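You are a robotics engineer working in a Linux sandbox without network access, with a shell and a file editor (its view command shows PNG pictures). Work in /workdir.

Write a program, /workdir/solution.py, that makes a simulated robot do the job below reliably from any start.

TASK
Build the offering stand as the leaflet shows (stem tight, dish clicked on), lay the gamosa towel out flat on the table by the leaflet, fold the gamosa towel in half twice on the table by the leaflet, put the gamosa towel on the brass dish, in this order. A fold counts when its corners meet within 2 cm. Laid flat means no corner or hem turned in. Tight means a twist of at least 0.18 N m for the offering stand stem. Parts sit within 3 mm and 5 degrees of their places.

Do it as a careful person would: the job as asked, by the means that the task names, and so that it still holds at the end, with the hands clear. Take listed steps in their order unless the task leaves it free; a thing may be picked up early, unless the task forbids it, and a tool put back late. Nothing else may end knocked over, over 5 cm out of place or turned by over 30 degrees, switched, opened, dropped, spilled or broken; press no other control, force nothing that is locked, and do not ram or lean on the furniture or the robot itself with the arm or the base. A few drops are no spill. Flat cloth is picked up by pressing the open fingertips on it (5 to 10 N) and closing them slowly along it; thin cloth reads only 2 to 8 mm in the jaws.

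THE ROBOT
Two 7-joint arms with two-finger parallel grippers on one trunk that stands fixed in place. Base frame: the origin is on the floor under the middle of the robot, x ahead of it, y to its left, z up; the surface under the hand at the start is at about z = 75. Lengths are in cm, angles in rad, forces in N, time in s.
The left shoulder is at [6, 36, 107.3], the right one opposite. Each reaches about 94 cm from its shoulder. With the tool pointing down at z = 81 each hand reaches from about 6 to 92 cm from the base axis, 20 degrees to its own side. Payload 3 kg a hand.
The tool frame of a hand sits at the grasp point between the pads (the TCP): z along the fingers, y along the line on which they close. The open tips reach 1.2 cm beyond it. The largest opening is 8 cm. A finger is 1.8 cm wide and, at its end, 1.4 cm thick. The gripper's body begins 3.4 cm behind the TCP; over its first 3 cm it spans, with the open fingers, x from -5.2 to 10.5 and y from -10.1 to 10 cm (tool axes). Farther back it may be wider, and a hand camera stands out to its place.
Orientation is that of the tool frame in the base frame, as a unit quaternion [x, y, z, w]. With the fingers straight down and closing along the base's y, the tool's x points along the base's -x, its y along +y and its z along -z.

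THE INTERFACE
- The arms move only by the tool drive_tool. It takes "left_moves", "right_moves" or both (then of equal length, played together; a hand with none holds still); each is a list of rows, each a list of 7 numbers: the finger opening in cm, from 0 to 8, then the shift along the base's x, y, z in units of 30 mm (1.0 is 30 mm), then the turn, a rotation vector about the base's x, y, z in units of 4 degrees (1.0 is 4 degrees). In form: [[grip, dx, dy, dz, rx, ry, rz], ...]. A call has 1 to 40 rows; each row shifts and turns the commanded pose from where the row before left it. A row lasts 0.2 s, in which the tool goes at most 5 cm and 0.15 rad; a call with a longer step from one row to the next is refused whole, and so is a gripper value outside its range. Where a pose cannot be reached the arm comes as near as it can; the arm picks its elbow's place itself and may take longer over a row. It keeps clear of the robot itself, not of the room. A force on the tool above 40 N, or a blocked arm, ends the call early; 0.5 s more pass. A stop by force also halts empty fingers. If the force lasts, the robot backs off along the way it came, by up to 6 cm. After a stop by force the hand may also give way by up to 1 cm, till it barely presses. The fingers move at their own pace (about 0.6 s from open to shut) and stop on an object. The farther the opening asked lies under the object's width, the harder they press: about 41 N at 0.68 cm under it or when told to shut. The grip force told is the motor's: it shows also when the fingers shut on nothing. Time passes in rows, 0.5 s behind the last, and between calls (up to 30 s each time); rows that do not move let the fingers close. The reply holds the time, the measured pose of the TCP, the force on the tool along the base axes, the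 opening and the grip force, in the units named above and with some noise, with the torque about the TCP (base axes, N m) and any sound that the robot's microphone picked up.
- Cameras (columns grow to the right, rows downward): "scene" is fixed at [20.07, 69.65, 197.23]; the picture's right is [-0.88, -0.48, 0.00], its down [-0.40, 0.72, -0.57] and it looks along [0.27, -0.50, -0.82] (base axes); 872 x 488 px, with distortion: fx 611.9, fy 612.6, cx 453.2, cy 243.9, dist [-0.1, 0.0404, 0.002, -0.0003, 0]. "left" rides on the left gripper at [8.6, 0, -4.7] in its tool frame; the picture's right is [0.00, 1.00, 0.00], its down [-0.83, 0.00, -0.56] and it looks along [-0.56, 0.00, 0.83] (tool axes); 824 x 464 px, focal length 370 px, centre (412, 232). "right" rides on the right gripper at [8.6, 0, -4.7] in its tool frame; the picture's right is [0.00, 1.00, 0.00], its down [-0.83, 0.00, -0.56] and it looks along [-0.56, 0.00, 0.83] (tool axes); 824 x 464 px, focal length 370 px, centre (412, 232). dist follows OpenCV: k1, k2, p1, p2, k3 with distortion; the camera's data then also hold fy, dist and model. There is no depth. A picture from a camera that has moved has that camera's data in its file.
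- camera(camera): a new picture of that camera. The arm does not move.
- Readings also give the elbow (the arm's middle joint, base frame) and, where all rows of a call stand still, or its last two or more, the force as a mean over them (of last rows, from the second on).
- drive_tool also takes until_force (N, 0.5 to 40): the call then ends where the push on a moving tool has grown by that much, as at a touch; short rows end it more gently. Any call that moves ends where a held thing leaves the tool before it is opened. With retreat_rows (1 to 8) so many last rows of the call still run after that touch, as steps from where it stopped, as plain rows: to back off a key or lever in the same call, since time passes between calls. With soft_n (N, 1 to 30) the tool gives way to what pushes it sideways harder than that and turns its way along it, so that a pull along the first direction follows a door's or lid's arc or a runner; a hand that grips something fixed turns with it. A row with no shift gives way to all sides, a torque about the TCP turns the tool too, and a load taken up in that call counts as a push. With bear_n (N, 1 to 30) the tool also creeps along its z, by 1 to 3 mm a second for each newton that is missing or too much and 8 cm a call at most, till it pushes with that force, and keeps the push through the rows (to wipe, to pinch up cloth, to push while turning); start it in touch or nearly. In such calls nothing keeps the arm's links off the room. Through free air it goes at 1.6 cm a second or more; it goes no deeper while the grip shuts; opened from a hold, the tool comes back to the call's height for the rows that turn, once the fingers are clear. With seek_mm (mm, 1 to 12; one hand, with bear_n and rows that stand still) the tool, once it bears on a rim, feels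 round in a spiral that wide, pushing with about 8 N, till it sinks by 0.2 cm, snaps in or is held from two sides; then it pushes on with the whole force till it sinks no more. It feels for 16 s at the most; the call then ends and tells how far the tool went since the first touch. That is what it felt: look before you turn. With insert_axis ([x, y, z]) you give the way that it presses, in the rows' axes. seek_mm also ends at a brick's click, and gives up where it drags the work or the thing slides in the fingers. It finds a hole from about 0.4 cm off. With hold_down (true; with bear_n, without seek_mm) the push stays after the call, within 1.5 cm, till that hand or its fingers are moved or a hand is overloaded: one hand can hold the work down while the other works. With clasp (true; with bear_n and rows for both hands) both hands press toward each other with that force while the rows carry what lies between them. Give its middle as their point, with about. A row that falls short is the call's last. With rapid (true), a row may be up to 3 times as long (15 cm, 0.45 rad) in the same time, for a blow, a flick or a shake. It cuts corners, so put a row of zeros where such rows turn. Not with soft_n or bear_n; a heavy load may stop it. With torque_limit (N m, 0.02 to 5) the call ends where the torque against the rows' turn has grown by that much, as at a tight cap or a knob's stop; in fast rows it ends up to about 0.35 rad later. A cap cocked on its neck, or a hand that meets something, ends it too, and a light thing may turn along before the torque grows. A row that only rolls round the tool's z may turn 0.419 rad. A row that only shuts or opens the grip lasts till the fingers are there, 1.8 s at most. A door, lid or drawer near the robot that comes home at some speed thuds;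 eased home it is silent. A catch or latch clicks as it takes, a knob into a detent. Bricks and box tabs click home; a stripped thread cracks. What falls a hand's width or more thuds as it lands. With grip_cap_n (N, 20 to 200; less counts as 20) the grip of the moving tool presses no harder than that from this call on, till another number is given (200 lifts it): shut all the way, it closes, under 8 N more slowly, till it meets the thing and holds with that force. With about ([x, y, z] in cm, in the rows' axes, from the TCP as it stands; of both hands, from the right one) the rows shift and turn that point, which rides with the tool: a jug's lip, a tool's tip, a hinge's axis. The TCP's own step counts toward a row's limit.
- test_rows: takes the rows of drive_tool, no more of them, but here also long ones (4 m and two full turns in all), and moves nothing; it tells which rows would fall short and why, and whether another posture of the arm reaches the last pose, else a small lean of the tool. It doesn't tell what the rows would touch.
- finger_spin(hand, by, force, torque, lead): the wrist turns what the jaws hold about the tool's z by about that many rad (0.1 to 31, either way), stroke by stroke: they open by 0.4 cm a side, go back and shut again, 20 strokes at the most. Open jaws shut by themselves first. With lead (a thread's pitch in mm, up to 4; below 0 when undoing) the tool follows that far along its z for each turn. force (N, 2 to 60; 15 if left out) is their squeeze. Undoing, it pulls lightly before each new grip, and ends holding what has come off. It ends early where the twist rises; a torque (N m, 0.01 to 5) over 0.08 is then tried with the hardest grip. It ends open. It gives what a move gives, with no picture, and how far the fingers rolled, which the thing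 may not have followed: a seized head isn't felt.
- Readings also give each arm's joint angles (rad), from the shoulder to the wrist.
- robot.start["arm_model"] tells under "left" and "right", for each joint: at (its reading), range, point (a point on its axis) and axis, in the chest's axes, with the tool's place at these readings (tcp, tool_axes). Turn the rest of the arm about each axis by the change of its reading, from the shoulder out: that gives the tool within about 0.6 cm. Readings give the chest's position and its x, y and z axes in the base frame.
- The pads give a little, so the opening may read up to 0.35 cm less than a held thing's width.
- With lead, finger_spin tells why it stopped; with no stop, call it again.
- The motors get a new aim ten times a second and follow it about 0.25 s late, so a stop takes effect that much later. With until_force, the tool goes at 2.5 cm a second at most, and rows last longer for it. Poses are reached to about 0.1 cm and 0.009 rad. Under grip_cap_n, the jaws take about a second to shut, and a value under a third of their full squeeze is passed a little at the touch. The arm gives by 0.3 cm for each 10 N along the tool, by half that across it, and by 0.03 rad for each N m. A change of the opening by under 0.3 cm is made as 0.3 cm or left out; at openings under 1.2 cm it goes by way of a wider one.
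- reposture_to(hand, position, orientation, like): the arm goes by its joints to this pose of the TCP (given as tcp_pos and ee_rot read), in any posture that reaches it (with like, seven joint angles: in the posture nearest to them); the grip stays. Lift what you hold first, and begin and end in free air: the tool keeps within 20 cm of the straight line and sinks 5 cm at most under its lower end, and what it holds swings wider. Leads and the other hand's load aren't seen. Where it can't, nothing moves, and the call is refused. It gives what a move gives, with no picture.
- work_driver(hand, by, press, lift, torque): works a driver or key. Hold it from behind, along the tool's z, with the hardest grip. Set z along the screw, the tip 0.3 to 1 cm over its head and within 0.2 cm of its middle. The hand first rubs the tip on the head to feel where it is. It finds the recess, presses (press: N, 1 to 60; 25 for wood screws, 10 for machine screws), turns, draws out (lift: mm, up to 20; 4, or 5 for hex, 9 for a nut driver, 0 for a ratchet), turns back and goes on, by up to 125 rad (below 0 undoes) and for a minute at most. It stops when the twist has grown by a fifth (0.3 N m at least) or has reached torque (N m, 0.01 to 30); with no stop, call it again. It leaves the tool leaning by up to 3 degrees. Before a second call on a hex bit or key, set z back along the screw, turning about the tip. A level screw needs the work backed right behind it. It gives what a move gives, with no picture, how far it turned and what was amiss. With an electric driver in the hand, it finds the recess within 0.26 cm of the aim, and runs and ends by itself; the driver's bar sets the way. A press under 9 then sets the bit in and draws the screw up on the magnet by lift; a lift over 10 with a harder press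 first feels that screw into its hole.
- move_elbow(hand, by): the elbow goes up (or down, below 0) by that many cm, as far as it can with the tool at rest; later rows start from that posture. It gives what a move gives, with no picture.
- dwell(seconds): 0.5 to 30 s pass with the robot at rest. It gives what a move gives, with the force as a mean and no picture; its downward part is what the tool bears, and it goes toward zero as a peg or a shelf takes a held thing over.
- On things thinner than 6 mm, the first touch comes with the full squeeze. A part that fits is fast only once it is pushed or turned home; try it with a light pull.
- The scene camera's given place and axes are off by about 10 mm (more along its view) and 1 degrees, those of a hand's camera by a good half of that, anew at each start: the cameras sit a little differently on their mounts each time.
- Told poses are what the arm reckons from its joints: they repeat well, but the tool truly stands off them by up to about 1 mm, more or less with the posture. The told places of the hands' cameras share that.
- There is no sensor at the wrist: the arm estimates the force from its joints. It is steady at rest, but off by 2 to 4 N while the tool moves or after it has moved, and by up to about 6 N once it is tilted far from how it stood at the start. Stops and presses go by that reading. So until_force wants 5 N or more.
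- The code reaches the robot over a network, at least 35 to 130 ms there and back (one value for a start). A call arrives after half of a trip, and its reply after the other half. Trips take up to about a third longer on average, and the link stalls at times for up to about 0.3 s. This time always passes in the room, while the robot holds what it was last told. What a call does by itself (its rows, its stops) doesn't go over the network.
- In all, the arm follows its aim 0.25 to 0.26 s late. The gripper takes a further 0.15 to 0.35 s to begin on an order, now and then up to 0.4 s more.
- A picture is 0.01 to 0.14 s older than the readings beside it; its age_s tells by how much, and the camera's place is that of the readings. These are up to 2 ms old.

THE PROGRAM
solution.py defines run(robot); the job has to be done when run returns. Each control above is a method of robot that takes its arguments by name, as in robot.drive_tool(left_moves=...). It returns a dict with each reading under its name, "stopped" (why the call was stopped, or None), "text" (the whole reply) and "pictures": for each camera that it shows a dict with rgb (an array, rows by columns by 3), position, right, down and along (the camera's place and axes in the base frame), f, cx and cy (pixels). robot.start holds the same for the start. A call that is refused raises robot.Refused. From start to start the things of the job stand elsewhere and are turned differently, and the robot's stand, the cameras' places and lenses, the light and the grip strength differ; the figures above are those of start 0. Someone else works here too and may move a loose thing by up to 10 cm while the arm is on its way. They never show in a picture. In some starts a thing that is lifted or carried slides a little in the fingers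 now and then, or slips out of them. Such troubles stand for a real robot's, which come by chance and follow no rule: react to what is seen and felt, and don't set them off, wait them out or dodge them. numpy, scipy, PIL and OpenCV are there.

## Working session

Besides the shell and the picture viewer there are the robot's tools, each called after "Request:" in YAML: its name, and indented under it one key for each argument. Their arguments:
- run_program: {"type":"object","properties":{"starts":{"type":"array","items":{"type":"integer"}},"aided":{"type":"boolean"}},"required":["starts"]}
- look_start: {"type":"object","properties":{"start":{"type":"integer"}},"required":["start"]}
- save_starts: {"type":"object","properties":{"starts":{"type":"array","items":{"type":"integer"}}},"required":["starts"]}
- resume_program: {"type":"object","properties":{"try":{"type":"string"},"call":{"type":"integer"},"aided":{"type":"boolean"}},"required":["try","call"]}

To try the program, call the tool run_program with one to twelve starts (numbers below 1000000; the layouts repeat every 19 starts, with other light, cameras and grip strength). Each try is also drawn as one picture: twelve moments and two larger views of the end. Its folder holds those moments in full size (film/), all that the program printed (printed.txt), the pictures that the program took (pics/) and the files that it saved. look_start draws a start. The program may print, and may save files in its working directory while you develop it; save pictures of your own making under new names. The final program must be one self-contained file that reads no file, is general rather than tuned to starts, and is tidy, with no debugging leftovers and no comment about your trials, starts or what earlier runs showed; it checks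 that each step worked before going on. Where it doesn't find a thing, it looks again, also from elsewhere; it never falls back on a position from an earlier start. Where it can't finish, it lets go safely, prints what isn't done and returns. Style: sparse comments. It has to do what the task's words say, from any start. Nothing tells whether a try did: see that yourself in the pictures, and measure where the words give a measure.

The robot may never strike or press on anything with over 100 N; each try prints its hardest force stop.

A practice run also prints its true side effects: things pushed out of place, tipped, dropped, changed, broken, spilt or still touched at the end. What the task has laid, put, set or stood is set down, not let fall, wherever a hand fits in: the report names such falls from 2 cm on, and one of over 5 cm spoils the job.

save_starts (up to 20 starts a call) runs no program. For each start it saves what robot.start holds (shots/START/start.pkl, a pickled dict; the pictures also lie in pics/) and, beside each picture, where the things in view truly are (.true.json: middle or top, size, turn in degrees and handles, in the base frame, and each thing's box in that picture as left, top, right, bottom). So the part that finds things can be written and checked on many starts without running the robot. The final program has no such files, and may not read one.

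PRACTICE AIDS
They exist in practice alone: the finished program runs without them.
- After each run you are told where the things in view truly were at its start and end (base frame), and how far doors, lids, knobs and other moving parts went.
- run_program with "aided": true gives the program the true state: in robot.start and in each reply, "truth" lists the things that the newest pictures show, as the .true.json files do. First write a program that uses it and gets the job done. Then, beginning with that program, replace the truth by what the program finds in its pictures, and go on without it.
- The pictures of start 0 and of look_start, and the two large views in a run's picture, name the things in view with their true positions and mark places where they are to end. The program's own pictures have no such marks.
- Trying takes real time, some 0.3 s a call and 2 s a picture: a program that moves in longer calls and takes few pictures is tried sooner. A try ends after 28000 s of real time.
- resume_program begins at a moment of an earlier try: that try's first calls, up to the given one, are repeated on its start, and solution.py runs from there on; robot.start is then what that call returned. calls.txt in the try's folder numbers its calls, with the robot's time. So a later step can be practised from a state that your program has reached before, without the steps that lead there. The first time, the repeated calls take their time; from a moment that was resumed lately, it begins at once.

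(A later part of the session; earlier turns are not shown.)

```bash
cd /workdir/dev; head -c 29000 src/g_towel.py
```

```text
def gaze(hand, place, height, yaw=0.0):
    """A picture of a place on the table from above, or from as far out as the arm reaches."""
    for back in range(0, 40, 3):
        pose = viewpoint(at(place - back * heading(yaw), TABLE + height), yaw, rad(10) + math.atan2(back, height))
        if hand.stretch(pose) < 68:
            break
    hand.grip = 8
    hand.move(*hand.way_to(pose, 0))
    return hand.look()


class Towel:
    """Lays the towel flat with a long hem toward the robot, folds it twice and puts it on the dish."""
    LENGTH, WIDTH = 41.2, 26.3
    DOUBLED, PACKET = np.array([20.6, 26.3]), np.array([20.6, 13.2])
    FLAP, SLANT = 4.1, rad(44)

    def __init__(self, rig, dish):
        self.rig, self.dish = rig, dish
        rig.dish = dish
        self.left, self.right = rig.hands
        self.middle = np.array([max(16.5, self.left.shoulder[0] + 42), min(17, self.right.shoulder[1] + 74)])
        self.tolerance = 0

    def go(self, hand, *way, **options):
        return hand.move(*(hand.reaching(pose) for pose in way), **options)

    def together(self, pairs, **options):
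        """Moves both hands through pairs of poses, raised where a leaning gripper would graze the table."""
        ways = {hand: [] for hand in self.rig.hands}
        for pair in pairs:
            points = np.vstack([hand_points(pose, 0) for pose in pair.values()])
            lowest = points[points[:, 0] > -1, 2].min()
            for hand, pose in pair.items():
                ways[hand].append(pose.moved(UP * max(TABLE + 0.4 - lowest, 0)))
        self.rig.move(ways, **options)
        self.holding(*ways)

    def carry(self, middles, span, **options):
        """Moves the hands side by side along a way of their middle, their cameras turned outward."""
        self.together([{hand: hand.reaching(Pose(middle + [0, hand.side * span / 2, 0], -hand.side * rad(45)), 70, least=23)
                        for hand in self.rig.hands} for middle in np.array(middles)], **options)

    def in_line(self, middle, apart, splay=rad(10)):
        """Poses for the right hand and the left one beyond it, leaning so as to keep the wrists apart."""
        out = unit(apart)
        far = self.left.reaching(Pose(middle + at(apart, 0) / 2, angle_of(out), (0, -splay)), 70, out)
        near = self.right.reaching(Pose(middle - at(apart, 0) / 2, far.yaw, (far.lean @ out + rad(18)) * out + (0, splay / 2)), 70.5)
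        return {self.right: near, self.left: far}

    def holding(self, *hands):
        if min(hand.gap for hand in hands) < 0.08:
            raise Trouble('the cloth is not in the fingers')

    def pinch(self, poses):
        """Presses open fingertips on the cloth under their poses and closes them along it; tells whether that held."""
        for hand, pose in poses.items():
            hand.grip = 4.4
            hand.move(pose, step=2.5)
            hand.settle(pose)
            hand.touch(-6 * UP, force=6, step=0.4)
            hand.grip = 0
        with suppress(Bump):
            self.rig.drive({hand: [[grip] + [0.0] * 6 for grip in (4.4, 4.4, 4.4, 4.4, 3.3, 2.3, 1.3, 0.0, 0.0)] for hand in poses}, bear_n=7)
        with suppress(Trouble):
            self.rig.move({hand: [hand.pose.moved(2.5 * UP)] for hand in poses}, step=1)
        return all(hand.gap > 0.13 for hand in poses)

    def clear(self, pose):
        """Whether a hand on the table under a pose stays clear of the leaflet and the dish."""
        points = hand_points(pose.level(TABLE + TIP), 5)
        return ((points[:, 0] < LEAFLET - 1 + 0.3 * (points[:, 2] - TABLE)).all()
                and min(self.rig.headroom(pose.level(z), 5) for z in range(76, 92, 3)) > 1.2)

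    def fits(self, hand, pose):
        """Whether a hand can pinch the cloth under a pose."""
        return (pose.pos[0] > 2.5 and abs(pose.pos[1]) < HALF_WIDTH - 2.5 and 20 < hand.stretch(pose.level(TABLE + TIP)) < 71
                and norm(pose.lean) < rad(32) and self.clear(pose))

    def square_on(self, hand, spot, yaw):
        """A pose with both fingertips on the table at a spot; any lean for the reach is across their line."""
        return hand.reaching(Pose(at(spot, TABLE + TIP), yaw), 70.5, heading(yaw) * np.sign(math.cos(yaw - hand.bearing(spot))))

    def over(self, hand, corner, inset=3.5, height=6):
        spot = corner.tip + inset * corner.inward
        easy = hand.easy_yaw(spot)
        return self.square_on(hand, spot, easy + np.clip(wrap(angle_of(corner.inward) - easy), -rad(158), rad(158))).level(TABLE + height)

    def pinch_corner(self, hand, corner):
        """Takes a corner after a close look, and tells whether that showed it lying flat.

        A corner that slid aside in a failed pinch was touched by one finger only, so the hand then rolls toward the other.
        """
        roll = np.zeros(2)
        for inset in (3.5, 3.7, 4.0, 4.4):
            hand.grip, above = 8, self.over(hand, corner, inset, 16)
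            self.go(hand, *([above.moved([0, 5 * hand.side, 8])] if hand.pos[2] > 97 else [hand.pose.level(max(hand.pos[2], 84))]), above)
            if corner.score:
                before, corner = corner, Sheet(hand.look(), corner.tip - 12, corner.tip + 12).again(corner)
                slid = (corner.tip - before.tip) @ left_of(corner.inward)
                roll -= rad(2.5) * np.sign(slid) * left_of(corner.inward) * (inset > 3.5 and abs(slid) > 1)
            if corner.curled:
                hand.grip = 3
                hand.move(self.over(hand, corner, 5.6), self.over(hand, corner, 5.6, 2.1), self.over(hand, corner, inset - 0.5, 2.1), step=1)
            pose = self.over(hand, corner, inset, 2.1 if corner.curled else 5)
            if self.pinch({hand: Pose(pose.pos, pose.yaw, pose.lean + roll)}):
                return not corner.curled
            if not corner.score:
                break
        raise Trouble('the corner was not caught')

    def trail(self, yaw, *way):
        """Lets the towel hang from the left hand and draws it out along the table, through places given as y and z."""
        left, x = self.left, 15
        self.go(left, left.pose.level(max(left.pos[2], 104)), Pose((x, 6, 124), yaw), Pose((x, -3, 124), yaw), step=3)
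        self.rig.call('dwell', seconds=1)
        self.go(left, *(Pose((x, y, z), yaw) for y, z in ((2, 117), *way)), step=2)
        self.holding(left)

    def turn_out(self, sheet):
        """Lifts the trailing end and lays it away from the robot, which brings the side of the long hem on top."""
        left, right = self.left.pos, self.right
        away = np.linalg.norm(sheet.cloth - left[:2], axis=1)
        end = sheet.cloth[abs(away - away.max() + 3.5) < 0.5].mean(0)
        poses = [self.square_on(right, end, yaw) for yaw in np.linspace(angle_of(left[:2] - end), right.bearing(end), 5)]
        if not self.pinch({right: min(poses, key=lambda pose: max(norm(pose.lean), rad(15))).level(TABLE + 6)}):
            return
        start = Pose(left + unit(np.array([9, end[1], 101]) - left) * (norm(right.pos - left) - 2), rad(90))
        self.go(right, start, step=2.5)
        if right.touch(unit(start.pos - left) * (42.5 - norm(start.pos - left)), force=6, step=0.4):
            right.move(right.pose.moved(unit(left - right.pos)))
        span = norm(right.pos - left)
        self.holding(*self.rig.hands)
        self.go(right, *(Pose((x, left[1] - math.sqrt(span ** 2 - (x - left[0]) ** 2 - (z - left[2]) ** 2), z), rad(90))
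                         for x, z in ((7, 98), (14, 91), (21, 84), (26, 79.5))), step=1.5)
        right.open(7)
        right.move(right.pose.level(96))

    def second_corner(self, yaw):
        """Takes the corner at the other end of the long hem that the left hand holds; tells whether it lay flat."""
        self.trail(yaw, (21, 103), (max(39, self.dish[1] + 69), 95))
        for turns_left in (2, 1, 0):
            sheet = Sheet(gaze(self.right, np.array([16, 13]), 34, rad(70)))
            for corner in sheet.corners() + sheet.curled_corners(self.left.pos[:2], -1):
                toward = self.left.pos - at(corner.tip, TABLE)
                if corner.side < 0 and 26 < norm(toward) < 37 and corner.hem @ unit(toward[:2]) > 0.7:
                    return self.pinch_corner(self.right, corner)
            if turns_left:
                self.turn_out(sheet)
        raise Trouble('no second corner showed')

    def tauten(self, most):
        """Draws the hands apart in small steps till the cloth between them is just taut."""
        left, right = self.left, self.right
        apart, pulls = unit(left.pos - right.pos), []
        while norm(left.pos - right.pos) < most and not (pulls and pulls[-1] > pulls[0] + 4.5):
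            step = {hand: self.rig.row(0, hand.pose, hand.pose.moved(hand.side * 0.25 * apart)) for hand in self.rig.hands}
            self.rig.drive({hand: [row] for hand, row in step.items()})
            pulls.append((right.force - left.force) @ apart / 2)
            self.holding(left, right)
        return norm(left.pos - right.pos)

    def let_go(self, grip=7.0):
        """Opens both hands at once, in the air, so that the pleats spring flat."""
        for hand in self.rig.hands:
            hand.grip = grip
        self.rig.drive({hand: [[grip] + [0.0] * 6] * 2 for hand in self.rig.hands})

    def withdraw(self):
        self.rig.move({hand: [hand.reaching(hand.pose.moved([0, hand.side * aside, 0]).level(z), 71)
                              for aside, z in ((0, 86), (1, 97), (6 - 3 * hand.side, 104))] for hand in self.rig.hands})
        self.right.park()

    def drag(self, strokes, grip, turn=0.0):
        """Presses fingertips on the cloth and draws it along; each hand has a start and an end on the table."""
        ways = {}
        for hand, (start, end) in strokes.items():
            poses = [self.square_on(hand, spot, hand.bearing(end) + part * turn) for spot, part in ((start, -0.5), (end, 0.5))]
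            lean = max(norm(pose.lean) for pose in poses)
            ways[hand] = [Pose(pose.pos, pose.yaw, lean * heading(pose.yaw)) for pose in poses]
            hand.grip = grip
        self.rig.move({hand: [hand.reaching(pose, 70.5) for pose in hand.way_to(first.level(TABLE + 3.5), max(hand.pos[2], 83))] for hand, (first, _) in ways.items()})
        for hand in ways:
            hand.touch(-4 * UP, force=6, step=0.4)
        self.rig.move({hand: [last.level(hand.pos[2])] for hand, (_, last) in ways.items()}, step=0.6, turn=0.04, bear_n=7)

    def lay(self, sure):
        """Lays the towel down till the held hem is past the table's edge, where its pleats fall open, and slides it back.

        A towel that may be held amiss could slide off there, and is let go on the table.
        """
        hands, y = self.rig.hands, self.middle[1] + 1
        far = next((x for x in np.arange(34.5, 24, -1.5)
                    if all(norm(hand.reaching(Pose((x, y + 19 * hand.side, 103), 0), 70).lean) < rad(46) for hand in hands)), 24)
        self.carry([(self.middle[0], y + 2, 106)], min(norm(self.left.pos - self.right.pos) - 2, 33), step=2.5)
        span = self.tauten(39.5) - 0.6
        sure = sure and 33 < span < 38.5 and max(hand.gap for hand in hands) < 0.38
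        near = -4 if sure else 6
        self.carry([(far, y, 103.2)], span, step=2)
        self.rig.call('dwell', seconds=1)
        self.carry([(far + part * (near - far), y, z) for part, z in ((0.2, 99.8), (0.84, 80.5), (1, 78.5))], span, step=1.5)
        self.let_go()
        if sure:
            self.drag({hand: (np.array([12.5, y + 14 * hand.side]), self.middle + [8, 1 + 14.3 * hand.side]) for hand in hands}, 4.4)
        self.withdraw()

    def smooth(self, tips):
        """Presses the two near corners flat and draws the hem between them straight."""
        along = unit(tips[0] - tips[1])
        pull = (self.LENGTH - norm(tips[0] - tips[1])) / 2 + 0.5
        spots = {hand: tip - 2.3 * (left_of(along) + hand.side * along) for hand, tip in zip(self.rig.hands, tips)}
        self.drag({hand: (spot, spot + hand.side * pull * along) for hand, spot in spots.items()}, 0)
        self.withdraw()

    def unbend(self, corner):
        """Sweeps a dog-ear outward with a fingertip and presses it flat."""
        options = [(hand, hand.reaching(Pose(at(corner.tip, TABLE + 3), hand.easy_yaw(corner.tip) + rad(turn))))
                   for hand in self.rig.hands for turn in (0, 30, -30, 60, -60, 90, -90)]
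        hand, pose = min(options, key=lambda option: norm(option[1].lean) + 2 * (not self.clear(option[1])))
        inner, outer, press = (pose.moved(at(inset * corner.inward - TIP * pose.rot[:2, 2], 0)) for inset in (5.5, -1, 1.6))
        hand.grip = 0
        self.go(hand, *hand.way_to(inner, max(hand.pos[2], 83)))
        hand.touch(-4 * UP)
        z = hand.pos[2] + 0.45
        hand.move(inner.level(z), outer.level(z), outer, press, step=1)
        hand.touch(-4 * UP, force=8)
        hand.stay(4)
        hand.park()

    def drop_off(self, *hands):
        """Sets down what the hands hold, away from the table's edges."""
        middle = np.mean([hand.pos for hand in hands], 0)
        shift = at(np.clip(middle[:2], (12, 4), (22, 32)), 80) - middle
        self.rig.move({hand: [hand.reaching(Pose(hand.pos + shift * [1, 1, down], hand.pose.yaw)) for down in (0.5, 1)] for hand in hands}, step=2)
        self.let_go()

    def take_anywhere(self, hand, sheet, level, usable):
        """Pinches the towel as far out as is usable."""
        spots = sheet.points[cv2.erode(sheet.mask.astype(np.uint8), disc(5)) > 0][::30]
        poses = [Pose(at(spot, level + 8), hand.easy_yaw(spot) + rad(45) * hand.side) for spot in spots]
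        poses = sorted(filter(usable, poses), key=lambda pose: -norm(pose.pos[:2] - sheet.cloth.mean(0)))
        for pose in poses[:40:10]:
            self.go(hand, *hand.way_to(pose, level + 14))
            if self.pinch({hand: pose}):
                return True
        return False

    def fetch(self):
        """Brings the towel back from the dish or from the right side of the table."""
        hand = self.right
        self.left.park()
        view = gaze(hand, self.dish + [-6, 8], 50)
        if not (self.take_anywhere(hand, Sheet(view, self.dish - 17, self.dish + 17, DISH_FLOOR + 0.4), DISH_FLOOR,
                                   lambda pose: norm(pose.pos[:2] - self.dish) < 9.5)
                or self.take_anywhere(hand, Sheet(view, (-2, -HALF_WIDTH), (LEAFLET, 20)), TABLE, lambda pose: self.fits(hand, pose))):
            raise Trouble('the towel was not found within reach')
        self.go(hand, hand.pose.level(hand.pos[2] + 22), Pose((15, 8, 112), 0), step=2)
        self.drop_off(hand)
        hand.park()

    def shuffle(self, sheet, corners, attempt):
        """Draws the towel out anew, so that other corners may show."""
        if corners and attempt % 5:
            self.pinch_corner(self.left, corners[0])
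        elif not self.take_anywhere(self.left, sheet, TABLE, lambda pose: self.fits(self.left, pose)):
            return self.fetch()
        self.trail(rad((0, -90, -180)[attempt % 3]), (21, 100), (37, 79.5))
        self.let_go()

    def unfurl(self, sheet, corners, attempt, afresh):
        """Takes the two corners of a long hem and lays the towel out by them; tells whether they lay side by side."""
        known = corners + sheet.hem_corners((-1, 0) if afresh else (1, 0))
        known += [tip for tip in sheet.outer_tip() if all(norm(tip.tip - corner.tip) > 4 for corner in known)]
        lefts, rights = ([corner for corner in known if corner.side == hand.side and self.fits(hand, self.over(hand, corner))] for hand in self.rig.hands)
        pairs = [(a, b) for a in lefts for b in rights if 28 < a.tip[1] - b.tip[1] < 44 and not afresh
                 and min(a.hem @ unit(b.tip - a.tip), b.hem @ unit(a.tip - b.tip)) > 0.8]
        if pairs:
            for hand, corner in zip(self.rig.hands, pairs[0]):
                self.pinch_corner(hand, corner)
            self.lay(True)
        elif lefts:
            first = max(lefts, key=lambda corner: corner.tip[0]) if afresh else lefts[0]
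            self.pinch_corner(self.left, first)
            self.lay(self.second_corner(rad((0, 30, -30)[attempt % 3])) and first.score > 0)
        else:
            self.shuffle(sheet, [corner for corner in known if self.fits(self.left, self.over(self.left, corner))], attempt)
        return bool(pairs)

    def flat_corners(self, sheet, corners):
        """The four corners from near left round to far left, if the towel lies flat with a long hem toward the robot."""
        quad = [corner for direction in ((-1, 1), (-1, -1), (1, -1), (1, 1)) for corner in corners
                if norm(corner.tip - sheet.tip(direction)) < 1.5]
        if len(quad) == 4:
            tips, inner = (np.array([corner.tip + inset * corner.inward for corner in quad]) for inset in (0, 2))
            sides = np.roll(tips, -1, 0) - tips
            if ((abs(np.linalg.norm(sides, axis=1) - [self.LENGTH, self.WIDTH] * 2) < [3.5, 1.5, 1.5, 1.5]).all() and abs(sides[0, 0]) < 6
                    and sheet.amount(sheet.mask, np.linspace(inner, np.roll(inner, -1, 0), 40)).min() > 0.5):
                return quad
        return []

    def spread(self):
        smoothed = relaid = False
        for attempt in range(18):
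            try:
                sheet = Sheet(gaze(self.left, self.middle - [1, 0], 48), (-4, -14))
                corners = sheet.corners()
                quad = self.flat_corners(sheet, corners)
                tips = [corner.tip for corner in quad]
                miss = self.LENGTH - norm(tips[0] - tips[1]) if quad else math.inf
                ears = [corner for corner in quad if not smoothed and sheet.bluntness(corner) > corner.score - 0.42]
                if miss < (1.2 if smoothed else 0.5) and not ears:
                    return sheet, tips
                smoothed = bool(quad) and not smoothed
                for corner in ears:
                    self.unbend(corner)
                if smoothed and miss >= 0.5:
                    self.smooth(tips)
                elif not smoothed:
                    afresh, relaid = relaid, False
                    relaid = self.unfurl(sheet, corners, attempt, afresh)
            except Trouble as trouble:
                print(f'Could not lay the towel flat: {trouble}.')
                self.recover()
        raise Stuck('lay the towel flat')

    def recover(self):
        holders = [hand for hand in self.rig.hands if hand.grip == 0 and hand.gap > 0.08]
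        self.retire(*(hand for hand in self.rig.hands if hand not in holders))
        with suppress(Trouble):
            if self.right in holders and norm(self.right.pos[:2] - self.dish) < 14:
                self.go(self.right, Pose(at(self.dish, DISH_FLOOR + 4), self.right.pose.yaw), step=2)
            elif holders and max(hand.pos[2] for hand in holders) > TABLE + 6:
                self.drop_off(*holders)
        self.let_go()
        self.retire(*holders)

    def retire(self, *hands):
        """Takes empty hands up and apart, out from under the table's edge first, and parks them."""
        for hand in hands:
            hand.grip, pose = 6, hand.pose
            if pose.pos[2] < 100:
                with suppress(Trouble):
                    back = pose.moved([-3 * (pose.pos[0] < 1), 0, 0])
                    hand.move(back, back.moved([0, 3 * hand.side, 0]).level(max(pose.pos[2] + 3, 85)), step=2)
        for hand in hands:
            with suppress(Trouble):
                hand.park()

    def check(self, tips, what):
        miss = max(norm(a - b) for a, b in itertools.combinations(tips, 2))
        if miss > self.tolerance:
            raise Trouble(f'the corners {what} are {miss:.1f} cm apart')

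    def fold_across(self, sheet, tips):
        """Lifts the towel by the middles of its long hems, so that the halves hang together, and drags it down again.

        The drag ends low over the table, which draws the upper layer level with the lower one.
        """
        left, right = self.rig.hands
        across = unit(tips[2] + tips[3] - tips[0] - tips[1])
        near, far = sheet.hem_middle(tips[:2], across), sheet.hem_middle(tips[2:], -across)
        along = unit(tips[0] - tips[1])
        middle = (near + far) / 2 - 0.3 * along
        poses = self.in_line(at(middle, TABLE + 4), far - near - 5.6 * across - 0.36 * ((far - near) @ along) * along, 0)
        self.go(left, poses[left].moved([0, 18, 0]).level(108))
        left.flare()
        right.bias += at(near - Sheet(gaze(right, near - [0, 4], 34)).hem_middle(tips[:2], across), 0)
        self.go(right, poses[right].moved([0, -15, 0]).level(105))
        self.rig.move({hand: [hand.reaching(pose.moved([0, 8 * hand.side, 3]))] for hand, pose in poses.items()})
        if not self.pinch(poses):
            raise Trouble('the middle of the towel was not caught')
        apart = (left.pos - right.pos)[:2]
        x, square = self.middle[0], np.array([norm(apart), 0])
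        self.together([self.in_line(at(middle, 98), apart), self.in_line((x, -5, 98), square)], step=1.2)
        self.rig.call('dwell', seconds=1)
        self.together([self.in_line((x, y, z), square) for y, z in
                       ((-4, 95.5), (3, 92), (11, 86), (18.5, 81), (22, 77.2), (24, 76.8), (22.5, 79.5))], step=1.2)
        self.let_go(4)
        self.withdraw()
        return Corner.facing((x - self.WIDTH / 2, 4), 0)

    def pair(self, sheet, hem, end):
        """Checks a corner of the first fold and tells how far the lower layer shows; if hidden, it is as much shorter as the top one is longer."""
        outer, top = sheet.stack(hem, end)
        hidden = 2 * max((sheet.edge(top + 3 * end, hem) - outer) @ hem - 20.5, 0) * ((top - outer) @ hem < 0.5)
        self.check([top, outer + hidden * hem], 'of the first fold')
        return np.array([hem, end]) @ (top - outer)

    def folded(self, hand, corner, size, level=TABLE):
        """The top corner of the folded towel where it is expected, and the picture's map of it."""
        middle = corner.middle(size)
        sheet = Sheet(gaze(hand, middle - [2, 3], level - TABLE + 17 + 0.7 * size[1]), middle - 19, middle + 19, level + 0.3)
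        return sheet.top_corner(corner.end), sheet

    def draw_out(self, corner, size, press, angle, goal):
        """Draws the folded towel round, pressing at a spot, till its corners stand out over the table's edge."""
        for _ in range(3):
            turn = angle - angle_of(corner.end)
            target = Corner.facing(goal, angle)
            self.drag({self.left: (corner.spot(press), target.spot(press))}, 8, turn)
            self.left.move(self.left.pose.moved(6 * UP))
            corner, sheet = self.folded(self.left, target, size)
            if abs(corner.tip[0] - goal[0]) < 0.8 and abs(angle - angle_of(corner.end)) < rad(12):
                return corner, sheet
        raise Trouble('the towel did not slide to the edge')

    def clamp_way(self, spot, pointing):
        under = Pose(at(spot, TABLE - 0.3), pointing + rad(90), heading(pointing) * self.SLANT)
        back = under.moved(at(-3.2 * heading(pointing), 0))
        return under.moved([5, -6, 24]), back.moved(8 * UP), back, under, under.moved(3 * UP)

    def free_pointing(self, y):
        """The first direction in which the right hand can point at the table's edge without meeting the robot's body."""
        for pointing in map(rad, (-30, -44, -58)):
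            if self.right.can(*self.clamp_way(np.array([-1.8, y]), pointing)):
                break
        return pointing

    def clamp(self, corner, inset, pointing, least):
        """Takes overhanging corners by their faces: the lower finger comes under them and lifts them against the upper one."""
        hand, inward = self.right, corner.spot(inset) - corner.tip
        room = 1.87 * math.cos(pointing) - 0.9 * abs(math.sin(pointing)) - 0.8 - corner.tip[0]
        way = self.clamp_way(corner.tip + inward * min(room / inward[0], 1), pointing)
        hand.grip = 7.5
        hand.move(*way[:2])
        hand.move(*way[2:], step=0.8)
        hand.open(0)
        hand.stay(2)
        if hand.gap < least:
            raise Trouble('not all layers are in the fingers')

    def scoop(self, edge, inward):
        """Takes a hem with the left hand: the inner finger pins it while the outer one comes in from the bare table."""
        def pose(gap):
            return Pose(at(edge + inward * (self.FLAP - gap / 2), TABLE + 3), angle_of(inward) - math.pi / 2,
                        inward * (0.01 + 0.15 / (max(gap, 1.3) + 1.4)))

        hand, gaps = self.left, (*np.linspace(self.FLAP + 0.4, 1.3, 4).tolist(), 0.0)
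        hand.grip, start = gaps[0], pose(gaps[0])
        self.go(hand, start.moved([0, 6, 12]), start.moved(3 * UP))
        hand.settle(start)
        hand.touch(-3 * UP)
        for before, gap in zip(gaps, gaps[1:]):
            half = self.rig.row(gap, pose(before), pose(before).toward(pose(gap), 0.5))
            with suppress(Trouble):
                self.rig.drive({hand: [half] * 2 + [[gap] + [0.0] * 6] * (1 if gap else 3)}, bear_n=8)
        hand.grip = 0
        hand.move(hand.pose.moved(2 * UP), step=1)

    def take_hem(self, corner):
        """Takes the near hem of the doubled towel, the right hand at its corners and the left one at the crease."""
        corner, sheet = self.folded(self.left, corner, self.DOUBLED)
        self.pair(sheet, corner.hem, -corner.end)
        beyond = self.pair(sheet, corner.hem, corner.end)
        pointing = self.free_pointing(corner.tip[1])
        goal = np.array([0.5 * Corner.facing((0, 0), pointing).spot(beyond)[0] - 3.9, corner.tip[1]])
        corner, sheet = self.draw_out(corner, self.DOUBLED, (8, 16), pointing, goal)
        edge = sheet.edge(corner.spot((17.4, 3)), -corner.end)
        self.go(self.left, Pose(at(edge + [0, 14], 100), rad(-90)))
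        self.left.flare()
        self.clamp(corner, (2.4, 2.4), angle_of(corner.end), 0.17)
        self.scoop(edge, corner.end)
        return corner

    def sling(self, stations, span, **options):
        """Moves the held hem through stations: the right fingertips' place, the heading of the hem and the slope of the cloth."""
        pairs = []
        for place, angle, slope in stations:
            hem, ahead, slope = heading(rad(angle)), heading(rad(angle - 90)), rad(slope)
            near = self.right.reaching(Pose(place, rad(angle), ahead * np.clip(slope, 0, self.SLANT)), 70)
            far = place + at(span * hem, 0) + 0.4 * at(ahead * math.sin(slope), -math.cos(slope))
            far = self.left.reaching(Pose(far, rad(angle - 180), -rad(8) * hem), 70)
            pairs.append({hand: pose.moved(-TIP * pose.rot[:, 2]) for hand, pose in ((self.right, near), (self.left, far))})
        self.together(pairs, **options)

    def fold_along(self, corner):
        """Lifts the doubled towel by its near hem, drags the far half into its place and brings the hem back onto it."""
        left, right = self.rig.hands
        corner = self.take_hem(corner)
        y, span, angle = 3, (left.pos - right.pos)[:2] @ corner.hem, math.degrees(angle_of(corner.hem))
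        self.sling([(at(right.pos[:2] + 4 * corner.end, 85), 0.8 * angle + 18, 22), ((4, y + 1, 96), 0.3 * angle + 63, 0), ((1.5, y, 101.5), 90, 0)],
                   span, step=1.5, turn=0.1)
        self.rig.call('dwell', seconds=1)
        self.sling([((x, y, z), 90, slope) for x, z, slope in ((2.5, 98.5, 0), (9, 94, -15), (17, 87, -40), (23, 79.5, -70), (25.5, 76.4, -85),
                                                               (28, 76.2, -90), (25.5, 80, -60), (19, 84, 0))], span, step=1.2)
        lower = Sheet(right.look(), (0.5, y - 12), (16, y + 4), TABLE + 0.25).stack(np.array([0, 1]), np.array([1, 0]))
        goal = np.mean(lower, 0) + [2.8, 1.6]
        self.sling([(at(goal + [4, 0], 81.5), 90, 55), (at(goal, 78.5), 90, 80)], span, step=1)
        left.grip, right.grip = 7, 3
        self.rig.drive({hand: [[hand.grip] + [0.0] * 6] * 2 for hand in self.rig.hands})
        right.move(right.pose.moved([-4, 0, 1.5]), step=1)
        self.withdraw()
        corner, _ = self.folded(left, Corner.facing(lower[0], 0), self.PACKET)
        self.check([*lower, corner.tip], 'of the second fold')
        return corner

    def offer(self, corner):
        """Takes the packet by its corners, lets it hang with its middle under them and draws it over the rim onto the dish."""
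        hand, (x, y) = self.right, self.dish
        pointing = self.free_pointing(6)
        corner, _ = self.draw_out(corner, self.PACKET, self.PACKET / 2, rad(-62), np.array([-4.0, 6]))
        self.left.park()
        self.clamp(corner, (3.0, 2.8), pointing, 0.36)
        start, yaw = hand.pose, rad(160)
        tilt = max(angle_of(corner.middle(self.PACKET) - start.pos[:2]) - pointing - rad(25), 0)
        self.go(hand, start.moved
```

```bash
cd /workdir/dev; tail -c +29001 src/g_towel.py
```

```text
([2, 0, 7]), Pose((9, start.pos[1], 101), start.yaw, -tilt * heading(start.yaw)),
                Pose((x, y + 28, 113), yaw, -tilt * heading(yaw)), step=1.5, turn=0.1)
        self.holding(hand)
        self.go(hand, *(Pose((x, y + ahead, z), yaw - part * tilt, (part - 1) * tilt * heading(yaw) + rad(lean) * heading(yaw - part * tilt - math.pi / 2))
                        for ahead, z, part, lean in ((12, 110, 0, 0), (2, 103, 0.3, 10), (-6.7, 95, 1, 20))), step=1.2)
        self.holding(hand)
        ahead = heading(yaw - tilt - math.pi / 2)
        hand.open(4)
        hand.move(hand.pose.moved(at(-3 * ahead, 4)), hand.pose.level(106), step=1.5)
        corner, sheet = self.folded(hand, Corner.facing((x, y - 12), rad(35)), self.PACKET, DISH_FLOOR)
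        self.check(sheet.stack(corner.hem, corner.end), 'on the dish')
        if norm(corner.middle(self.PACKET) - self.dish) > 6:
            raise Trouble('the packet is not in the middle of the dish')

    def serve(self):
        """Folds are undone and made anew if their corners miss, with more patience at first than later."""
        for self.tolerance in (1.9, 2.0, 2.3, 4.0):
            try:
                return self.offer(self.fold_along(self.fold_across(*self.spread())))
            except Trouble as trouble:
                print(f'Starting over with the towel: {trouble}.')
                self.recover()
        raise Stuck('fold the towel and put it on the dish')
```

```bash
cd /workdir/dev; cat src/e_stand.py; cat x_hook.py
```

```text
def persist(what, step, recover, tries=4):
    trouble = None
    for _ in range(tries):
        try:
            if trouble:
                recover()
            return step()
        except Trouble as error:
            trouble = error
            print(f'Could not {what}: {trouble}.')
    with suppress(Trouble):
        recover()
    raise Stuck(what)


class Stand:
    """Builds the stand with the right hand: foot, petal ring, silver collar, stem, dish."""
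    SEAT, ROD_TOP, STEM_TOP, DISH_BASE = 81.4, 85.7, 91.2, 90.05
    HANG = rad(40)

    def __init__(self, rig):
        self.rig, self.hand = rig, rig.right
        self.dish = Part('dish', brass, [(16.26, 3.5), (15.41, 3.32), (14.53, 1.5), (9.9, 1.38), (4.92, 1.41)], 13.5)
        self.foot = Part('foot', brass, [(7.48, 0.65), (6.75, 1.2)], 7.5)
        self.collar = Part('silver collar', silver, [(2.7, 1.3), (0.52, 2.0)], 2.7)
        self.stem = Stem('stem', brass, [(2.7, 6.5)], 2.7)
        self.ring = Part('petal ring', brass, [(2.7, 0.9), (0.52, 1.2)], 2.7)
        self.loose = [self.dish, self.foot, self.collar, self.stem, self.ring]
        self.held = None
        self.swings = itertools.cycle([(0, -0.4, 0.4, -0.9, -1.5), (-0.9, -1.5), (0.4, 0.9)])

    def build(self, views):
        self.rig.left.park()
        self.spot_all(views)
        for what, step in (('put the petal ring on the rod', lambda: self.thread(self.ring, 0.0)),
                           ('put the silver collar on the rod', lambda: self.thread(self.collar, 1.2)),
                           ('put the stem on the rod', self.place_stem),
                           ('screw the stem tight', self.tighten),
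                           ('click the dish on', self.mount_dish)):
            persist(what, step, self.recover, 5)

    def others(self, part):
        return [other for other in self.loose if other is not part and other.place is not None]

    def spot_all(self, views):
        for index, part in enumerate(self.loose):
            known = [other for other in self.loose[:index] if other.place is not None]
            score, place, axis = spot_part(views, part, known, (0, -HALF_WIDTH), (LEAFLET + 8, HALF_WIDTH), 0.25)
            part.place, part.axis = (place, axis) if score > 0.3 else (None, None)

    def sweep(self):
        self.spot_all([overhead(self.hand, np.array(place), 38) for place in ((26, -30), (8, -30), (12, -10), (22, 4))])

    def find(self, part, yaw=None):
        """Looks at a part from straight above, following it if it is no longer where it was."""
        for _ in range(5):
            if part.place is None:
                self.sweep()
                if part.place is None:
                    break
            view = overhead(self.hand, part.place, max(26, 22 + 1.2 * part.radius), yaw)
            for reach in (2, 13):
                score, place, axis = spot_part([view], part, self.others(part), part.place - reach, part.place + reach,
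                                               0.12 if part.radius < 4 else 0.25)
                if score > (0.75 if part is self.stem else 0.4):
                    break
            if axis is None and place is not None:
                base, strength = fit_rims(view, part.rims, at(place, TABLE), 0.7)
                place, score = base[:2], score * (strength > 0.55)
            part.place, part.axis = (place, axis) if score > 0.35 else (None, None)
            if part.place is not None and norm(place - view.eye[:2]) < 2.5:
                return
        raise Trouble(f'the {part.name} was not found')

    def clearance(self, pose, grip, target=None):
        """How far the hand stays from the leaflet and from all parts but the target."""
        points = hand_points(pose, grip)
        shapes = {self.foot: ((7.5, 1.3), (5.5, 3.2), (4, 4.8), (2.7, 16.5)), self.dish: ((16.3, 3.5),), self.stem: ((3.9, 6.6),)}
        gaps = [np.maximum(LEAFLET + 0.3 * (points[:, 2] - TABLE) - points[:, 0], abs(points[:, 1]) - 22)]
        for part in self.others(target):
            distance = np.linalg.norm(points[:, :2] - part.place, axis=1)
            gaps += [np.maximum(distance - radius, points[:, 2] - TABLE - top) for radius, top in shapes.get(part, ((2.7, 2),))]
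        return np.min(gaps)

    def top_grasp(self, part, z, grip):
        easy = self.hand.easy_yaw(part.place)
        poses = [Pose(at(part.place, z), easy + rad(turn)) for turn in range(-120, 121, 6)]
        return max(poses, key=lambda pose: min(self.clearance(pose, grip, part), 2.5) - 0.3 * abs(pose.yaw - easy))

    def close_on(self, grasp, part, low, high):
        hand = self.hand
        hand.move(grasp.moved(-3 * grasp.rot[:, 2]), step=2.5)
        if hand.touch(grasp.pos - hand.pos, force=8, step=0.5):
            raise Trouble(f'a finger came down on something at the {part.name}')
        hand.settle(grasp)
        hand.open(0)
        if not low < hand.gap < high:
            hand.open(7.5 if high > 3 else 3)
            raise Trouble(f'the {part.name} was not between the fingers')
        self.held = part

    def release(self, grip, fitted=False):
        if fitted:
            self.loose.remove(self.held)
        self.held = None
        self.hand.open(grip)

    def pick_upright(self, part, z):
        hand = self.hand
        hand.grip = 7.2
        grasp = self.top_grasp(part, z, hand.grip)
        hand.move(*hand.way_to(grasp.level(z + 6.5), 93))
        base, strength = fit_rims(hand.look(), part.rims, at(part.place, TABLE), 1.2)
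        if strength < 0.4 or norm(base[:2] - part.place) > 0.6:
            raise Trouble(f'the {part.name} has moved')
        self.close_on(grasp, part, 4.8, 5.7)
        return hand.pos[2] - TABLE

    def holding(self, part):
        if self.hand.gap < 0.2 or (part.radius < 4 and self.hand.gap < 4.6):
            raise Trouble(f'the {part.name} is no longer in the fingers')

    def follow_foot(self, view, least=0.4):
        base, strength = fit_rims(view, self.foot.rims, at(self.foot.place, TABLE), 1.0)
        if strength > least:
            self.foot.place = base[:2]
        return strength > least

    def over_rod(self, part, hold, z):
        """Carries a part, held that far above its base, till its hole is over the rod."""
        hand = self.hand
        for _ in range(3):
            yaw = wrap(hand.pose.yaw, hand.easy_yaw(self.foot.place))
            hand.move(*hand.way_to(Pose(at(self.foot.place, z), yaw), z), step=2.5)
            self.holding(part)
            view, before = hand.look(), self.foot.place
            if self.follow_foot(view) and norm(self.foot.place - before) < 0.8:
                base, strength = fit_rims(view, part.rims[-1:], hand.pos - hold * UP, 0.8, floor=464)
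                offset = base - hand.pos if strength > 0.3 else np.zeros(3)
                return hand.settle(Pose(at(self.foot.place - offset[:2], z), yaw))
            self.find(self.foot)
        raise Trouble('the foot was not where it was seen')

    def lower_onto_rod(self, seat, slack, step):
        hand = self.hand
        for seek in (5, 10, None):
            hand.touch(UP * (seat - 1.5 - hand.pos[2]), force=6, step=step)
            if hand.pos[2] < seat - 1:
                break
            if hand.pos[2] < seat + slack:
                return
            if seek:
                with suppress(Bump):
                    hand.stay(5, bear_n=8, seek_mm=seek)
                hand.move(hand.pose.moved(0.1 * UP))
        raise Trouble('it did not go onto the rod')

    def thread(self, part, below):
        hand = self.hand
        self.find(self.foot)
        self.find(part)
        hold = self.pick_upright(part, TABLE + 1.5)
        away = unit(part.place - self.dish.place) * np.clip(20.5 - norm(part.place - self.dish.place), 0, 2.5)
        hand.move(hand.pose.moved(at(away, 0.8)), step=1)
        self.over_rod(part, hold, self.ROD_TOP + hold + 0.9)
        self.lower_onto_rod(self.SEAT + below + hold, 0.8, 0.4)
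        self.holding(part)
        self.release(7, fitted=True)
        hand.move(hand.pose.level(94))

    def free_spot(self, part, poses_at):
        """The pose at which a held part is set down: clear of the edges and of the other parts, and not far off."""
        options = []
        for spot in grid((6, -36), (32, 0), 2).reshape(-1, 2):
            room = min(norm(spot - other.place) - other.radius - part.radius for other in self.others(part))
            options += [(min(room, 3) + min(self.clearance(pose, 7, part), 2) - 0.04 * norm(spot - part.place)
                         - 0.3 * max(abs(self.hand.stretch(pose) - 50) - 14, 0), spot, pose)
                        for pose in poses_at(spot) if room > 0]
        return sorted(options, key=lambda option: -option[0])

    def set_down(self, pose):
        hand = self.hand
        hand.move(*hand.way_to(pose.moved(1.5 * UP), hand.pos[2]), step=2.5, turn=0.1)
        hand.touch(-3.5 * UP)
        self.release(7.2)
        hand.move(hand.pose.moved(-5 * hand.rot[:, 2]), step=2)

    def raise_stem(self):
        """Takes the lying stem by its head, tips it upright and stands it on the table."""
        hand, stem = self.hand, self.stem
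        head = at(stem.place + 2.65 * stem.axis, TABLE + 2.7)
        hand.grip, swings = 7.6, next(self.swings)
        for yaw, lean in ((angle_of(-stem.axis), rad(22)), (angle_of(stem.axis), rad(43))):
            grasp = Pose(head, wrap(yaw, hand.easy_yaw(head)), -stem.axis * lean)
            way = hand.way_to(grasp.moved(-8 * grasp.rot[:, 2]), 95)
            for _, spot, upright in self.free_spot(stem, lambda spot: [
                    Pose(at(spot, TABLE + 5.85), grasp.yaw + turn, heading(angle_of(stem.axis) + turn) * (rad(83.5) - lean))
                    for turn in swings])[:48:4]:
                carry = grasp.moved(3 * UP), grasp.to(upright.pos + 2.5 * UP), upright.moved(2.5 * UP)
                if hand.can(*way, grasp, *carry, upright, upright.moved(-6 * upright.rot[:, 2])):
                    hand.move(*way)
                    self.close_on(grasp, stem, 5.0, 5.7)
                    try:
                        hand.move(*carry, step=2, turn=0.1)
                    except Bump:
                        hand.move(hand.pose.moved(3 * UP), grasp.to(hand.pos + 3 * UP), step=2, turn=0.1)
                        self.set_down(grasp)
                        raise
                    self.holding(stem)
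                    self.set_down(upright)
                    stem.place, stem.axis = spot, None
                    return hand.straighten(spot)
        raise Trouble('the stem is out of reach')

    def place_stem(self):
        hand, stem = self.hand, self.stem
        self.find(stem)
        if stem.axis is not None:
            self.raise_stem()
            self.find(stem)
            if stem.axis is not None:
                raise Trouble('the stem fell over')
        hold = self.pick_upright(stem, TABLE + 6.0)
        self.over_rod(stem, hold, self.ROD_TOP + hold + 0.8)
        self.lower_onto_rod(self.ROD_TOP - 0.5 + hold, 0.28, 0.2)
        self.holding(stem)
        self.release(6.6, fitted=True)

    def tighten(self):
        """Turns the stem stroke by stroke, bearing down so that the foot stays, till two strokes in a row meet the twist."""
        hand, turned_by, firm = self.hand, 0.0, 0
        if hand.pos[2] > 93:
            self.find(self.foot)
        for _ in range(14):
            hand.grip = 6.8
            z = self.STEM_TOP - 0.5 + 0.5 * ramp(turned_by, 26, 0)
            start = Pose(at(self.foot.place, z), hand.easy_yaw(self.foot.place) + rad(125))
            if firm:
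                start.yaw = min(start.yaw, hand.pose.yaw + 0.8)
            hand.move(*hand.way_to(start, z + 2.5)[:2], turn=0.14)
            if not self.follow_foot(hand.look()):
                raise Trouble('the foot has moved')
            hand.touch(at(self.foot.place, z) - hand.pos, force=8, step=0.5)
            hand.settle(start.to(at(self.foot.place, z)))
            hand.open(0)
            self.holding(self.stem)
            pose = hand.pose
            try:
                reply = hand.move(Pose(pose.pos, pose.yaw - (0.8 if firm else 4.7)), turn=0.1 if firm else 0.3, bear_n=18, torque_limit=0.35)
                firm = firm + 1 if reply['stopped'] else 0
            except Bump:
                firm = 1
            turned_by += pose.yaw - hand.pose.yaw
            hand.open(6.8)
            if firm == 2:
                break
        hand.move(hand.pose.level(self.STEM_TOP + 4))
        hand.grip = 2.0
        hand.move(hand.pose.level(self.STEM_TOP + 2.5))
        hand.touch(-2.5 * UP, step=0.2)
        top = hand.pos[2] - TIP
        hand.move(hand.pose.level(100))
        if firm < 2 or abs(top - self.STEM_TOP) > 0.35:
            raise Trouble('the stem is not down on the collar')

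    def rim_grasp(self, base, side, tilt=0.0):
        """The fingers astride the slanting wall of a dish whose other side hangs down by tilt."""
        out = heading(side)
        return Pose(base + turned(at(-tilt * left_of(out), 0)) @ at(15.4 * out, 2.95), side - math.pi / 2, out * (tilt - rad(23)))

    def carry_height(self, side):
        return self.STEM_TOP + 7 + 10 * max(heading(side) @ unit(self.dish.place - self.foot.place), 0)

    def tipping_way(self, side):
        """Tips the dish up over its far edge and lifts it: held level, it would pry the fingers open."""
        way = []
        for part in np.linspace(0, 1, 5):
            tilt = part * self.HANG
            shift = heading(side) * (14.5 * (math.cos(tilt) - 1) + 2.5 * part) - [1.5 * (part > 0), 0]
            way.append(self.rim_grasp(at(self.dish.place + shift, TABLE + 14.5 * math.sin(tilt)), side, tilt))
        return way + [self.rim_grasp(at(self.dish.place + shift - [2, 0], self.carry_height(side)), side, self.HANG)]

    def levelling_way(self, place, side):
        """Brings the hanging dish down over the stem, level by the time that the stem takes its weight."""
        return [self.rim_grasp(at(place, self.STEM_TOP + height), side, part * self.HANG) for part, height in
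                ((1, self.carry_height(side) - self.STEM_TOP), (1, 4), (0.75, 3), (0.5, 2.2), (0.25, 1.4), (0, 0.6), (0, -1.3))]

    def place_dish(self):
        hand, dish, foot = self.hand, self.dish, self.foot
        self.find(foot)
        self.find(dish)
        hand.grip = 3.0
        plans = []
        for first, last in itertools.product(np.radians(np.arange(135, 230, 15)), np.radians(np.arange(120, 250, 15))):
            up, down = self.tipping_way(first), self.levelling_way(foot.place, last)
            cost = (sum(max(abs(hand.stretch(pose) - 52) - 14, 0) for pose in (up[0], up[-1], down[0], down[-1]))
                    + 3 * abs(first - math.pi) + 2 * abs(last - first) + 10 * max(2 - self.clearance(up[0], 3, dish), 0))
            plans.append((cost, last, up, down))
        for _, side, up, down in sorted(plans, key=lambda plan: plan[0])[:12]:
            way = hand.way_to(up[0].moved(-8 * up[0].rot[:, 2]), 98)
            if hand.can(*way, *up, *down):
                break
        else:
            raise Trouble('the dish is out of reach')
        hand.move(*way)
        base, strength = fit_rims(hand.look(), dish.rims, at(dish.place, TABLE), 1.2)
        if strength < 0.4 or norm(base[:2] - dish.place) > 0.6:
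            raise Trouble('the dish has moved')
        self.close_on(up[0], dish, 0.3, 0.9)
        hand.move(*up[1:-1], step=1.5, turn=0.07)
        self.dish_swing()
        hand.move(up[-1], down[0], step=2, turn=0.07)
        down = self.levelling_way(foot.place - self.dish_swing(), side)
        hand.move(*down[1:-1], step=1.5, turn=0.1)
        hand.move(down[-1], step=0.4, until_force=16)
        self.release(3, fitted=True)
        hand.move(hand.pose.moved(-8 * hand.rot[:, 2]), step=2)

    def dish_swing(self):
        """How far the middle of the held dish has swung aside."""
        self.holding(self.dish)
        pivot, axes = self.hand.pos, self.hand.rot @ turned([rad(-23), 0, 0]) @ [[0, 1, 0], [1, 0, 0], [0, 0, -1]]
        base, _, strength = fit_held_dish(self.hand.look(), self.dish.rims, pivot, pivot - axes @ [15.4, 0, 2.95], axes)
        if strength < 0.3 or self.hand.gap > 1.0:
            raise Trouble('the dish hangs askew in the fingers')
        return (base - pivot) @ axes[:, 1] * axes[:2, 1] * (strength > 0.42)

    def see_dish(self):
        """Whether the dish is seen level on its stem."""
        view = overhead(self.hand, self.foot.place, 46)
        base, strength = fit_rims(view, self.dish.rims, at(self.foot.place, self.DISH_BASE), 1.5)
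        if strength > 0.6:
            self.dish.place = self.foot.place = base[:2]
        return strength > 0.6

    def mount_dish(self):
        """Sets the dish on the stem and presses its middle till it clicks."""
        hand, seated = self.hand, self.DISH_BASE + 1.5 + TIP + 0.2
        if self.dish in self.loose:
            self.place_dish()
        self.see_dish()
        hand.grip = 0
        hand.move(*hand.way_to(Pose(at(self.foot.place, seated + 2.5), hand.easy_yaw(self.foot.place)), 102))
        if not hand.touch(-3.3 * UP, force=6, step=0.2) or hand.pos[2] < seated - 0.4:
            self.loose.append(self.dish)
            raise Trouble('the dish is not on the stem')
        clicked = hand.pos[2] > seated + 0.3 and 'heard' in hand.stay(5, bear_n=12, seek_mm=8)
        clicked = 'heard' in hand.stay(10, bear_n=29) or clicked
        if not clicked:
            hand.move(hand.pose.moved(0.5 * UP))
            clicked = 'heard' in hand.move(hand.pose.moved(-2.5 * UP), step=0.1, until_force=34)
        hand.move(hand.pose.level(102), step=2)
        hand.open(8)
        if not self.see_dish():
            raise Trouble('the dish does not sit level on the stem')
        if not clicked:
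            raise Trouble('no click was heard')

    def recover(self):
        """Sets down what the hand still holds, and looks at the parts anew."""
        hand = self.hand
        part, pose = self.held if hand.gap > 0.25 else None, hand.pose
        if part is self.dish:
            self.return_dish()
        elif part:
            hand.move(pose.level(max(pose.pos[2], 93.5 if part is self.stem else 88.5)), step=2)
            self.set_down(self.free_spot(part, lambda spot: [pose.to(at(spot, TABLE + (6 if part is self.stem else 1.5)))])[0][2])
        self.release(7 if hand.gap > 3.5 else 3)
        hand.rise(102)
        hand.grip = 8
        hand.straighten(np.array([18.0, -24.0]))
        if self.dish in self.loose:
            self.sweep()

    def return_dish(self):
        hand = self.hand
        side = hand.pose.yaw + math.pi / 2
        way = self.tipping_way(side)
        if norm(hand.pos[:2] - way[-1].pos[:2]) > 8 and hand.pos[2] > self.STEM_TOP:
            way = self.tipping_way(np.clip(side, rad(135), rad(210)))
            hand.move(way[-1].to(at(hand.pos, way[-1].pos[2])), way[-1], step=2, turn=0.07)
        hand.move(*[pose for pose in way[:0:-1] if pose.pos[2] < hand.pos[2] + 1], way[0].moved([-1.5, 0, 0.2]), step=1.5, turn=0.07)
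        self.release(3)
        hand.move(hand.pose.moved(-6 * hand.rot[:, 2]), step=2)
import re, pickle as _pk, time as _tm
np.set_printoptions(precision=2, suppress=True, linewidth=200)
T0 = _tm.time(); SPENT = {}; CAP = [32]; LOG = []; TRUTH = {}; _look = Hand.look; _call = Rig.call; CALLS = [0]
def _c(self, control, **kw):
    CALLS[0] += 1
    if _tm.time() - T0 > CAP[0] * 60: print('CAP'); raise SystemExit
    t0 = _tm.time(); r = _call(self, control, **kw); e = SPENT.setdefault(control, [0, 0]); e[0] += 1; e[1] += _tm.time() - t0
    if r.get('truth'):
        for t in r['truth']:
            if 'centre' in t or t['name'] not in TRUTH: TRUTH[t['name']] = t
    return r
Rig.call = _c
def true(rig, name, key='centre'):
    return rig.local([t for n, t in TRUTH.items() if n.endswith(name)][0][key])
def _l(self):
    v = _look(self); rig = self.rig
    import inspect
    tr = {n: {k: (rig.local(x) if k in ('centre', 'own_corners') else x) for k, x in t.items()} for n, t in TRUTH.items()}
    LOG.append(dict(call=CALLS[0], hand=self.name, png=cv2.imencode('.png', v.raw)[1], view={k: x for k, x in v.__dict__.items() if k not in ('raw', 'rgb')}, pos=self.pos, rot=self.rot, grip=self.grip, truth=tr,
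                    by=[f.function for f in inspect.stack()[1:4]], frame=(rig.origin, rig.axes)))
    return v
Hand.look = _l
def dump(rig):
    out = []
    for e in LOG:
        v = e['view']; h = getattr(rig, e['hand'])
        out.append(dict(e, balance=h.balance, mount=h.mount))
    _pk.dump(out, open('log.pkl', 'wb'))
VERB = [1]
def watch(owner, name, show):
    f = getattr(owner, name) if not isinstance(owner, dict) else owner[name]
    def g(*a, **k):
        r = f(*a, **k)
        if VERB[0]:
            s = show(r, *a, **k)
            if s: print(s, end=' ')
        return r
    owner.__setitem__(name, g) if isinstance(owner, dict) else setattr(owner, name, g)
_drive = Rig.drive
def _d(self, rows, **o):
    try: return _drive(self, rows, **o)
    except Trouble as t:
        print('\n  !call', CALLS[0], t, [(h.name[0], h.pos.round(1).tolist(), h.gap) for h in rows], re.findall(r'[^\n]*out of reach[^\n]*', self.state['text'])); raise
Rig.drive = _d
RIG = []
```

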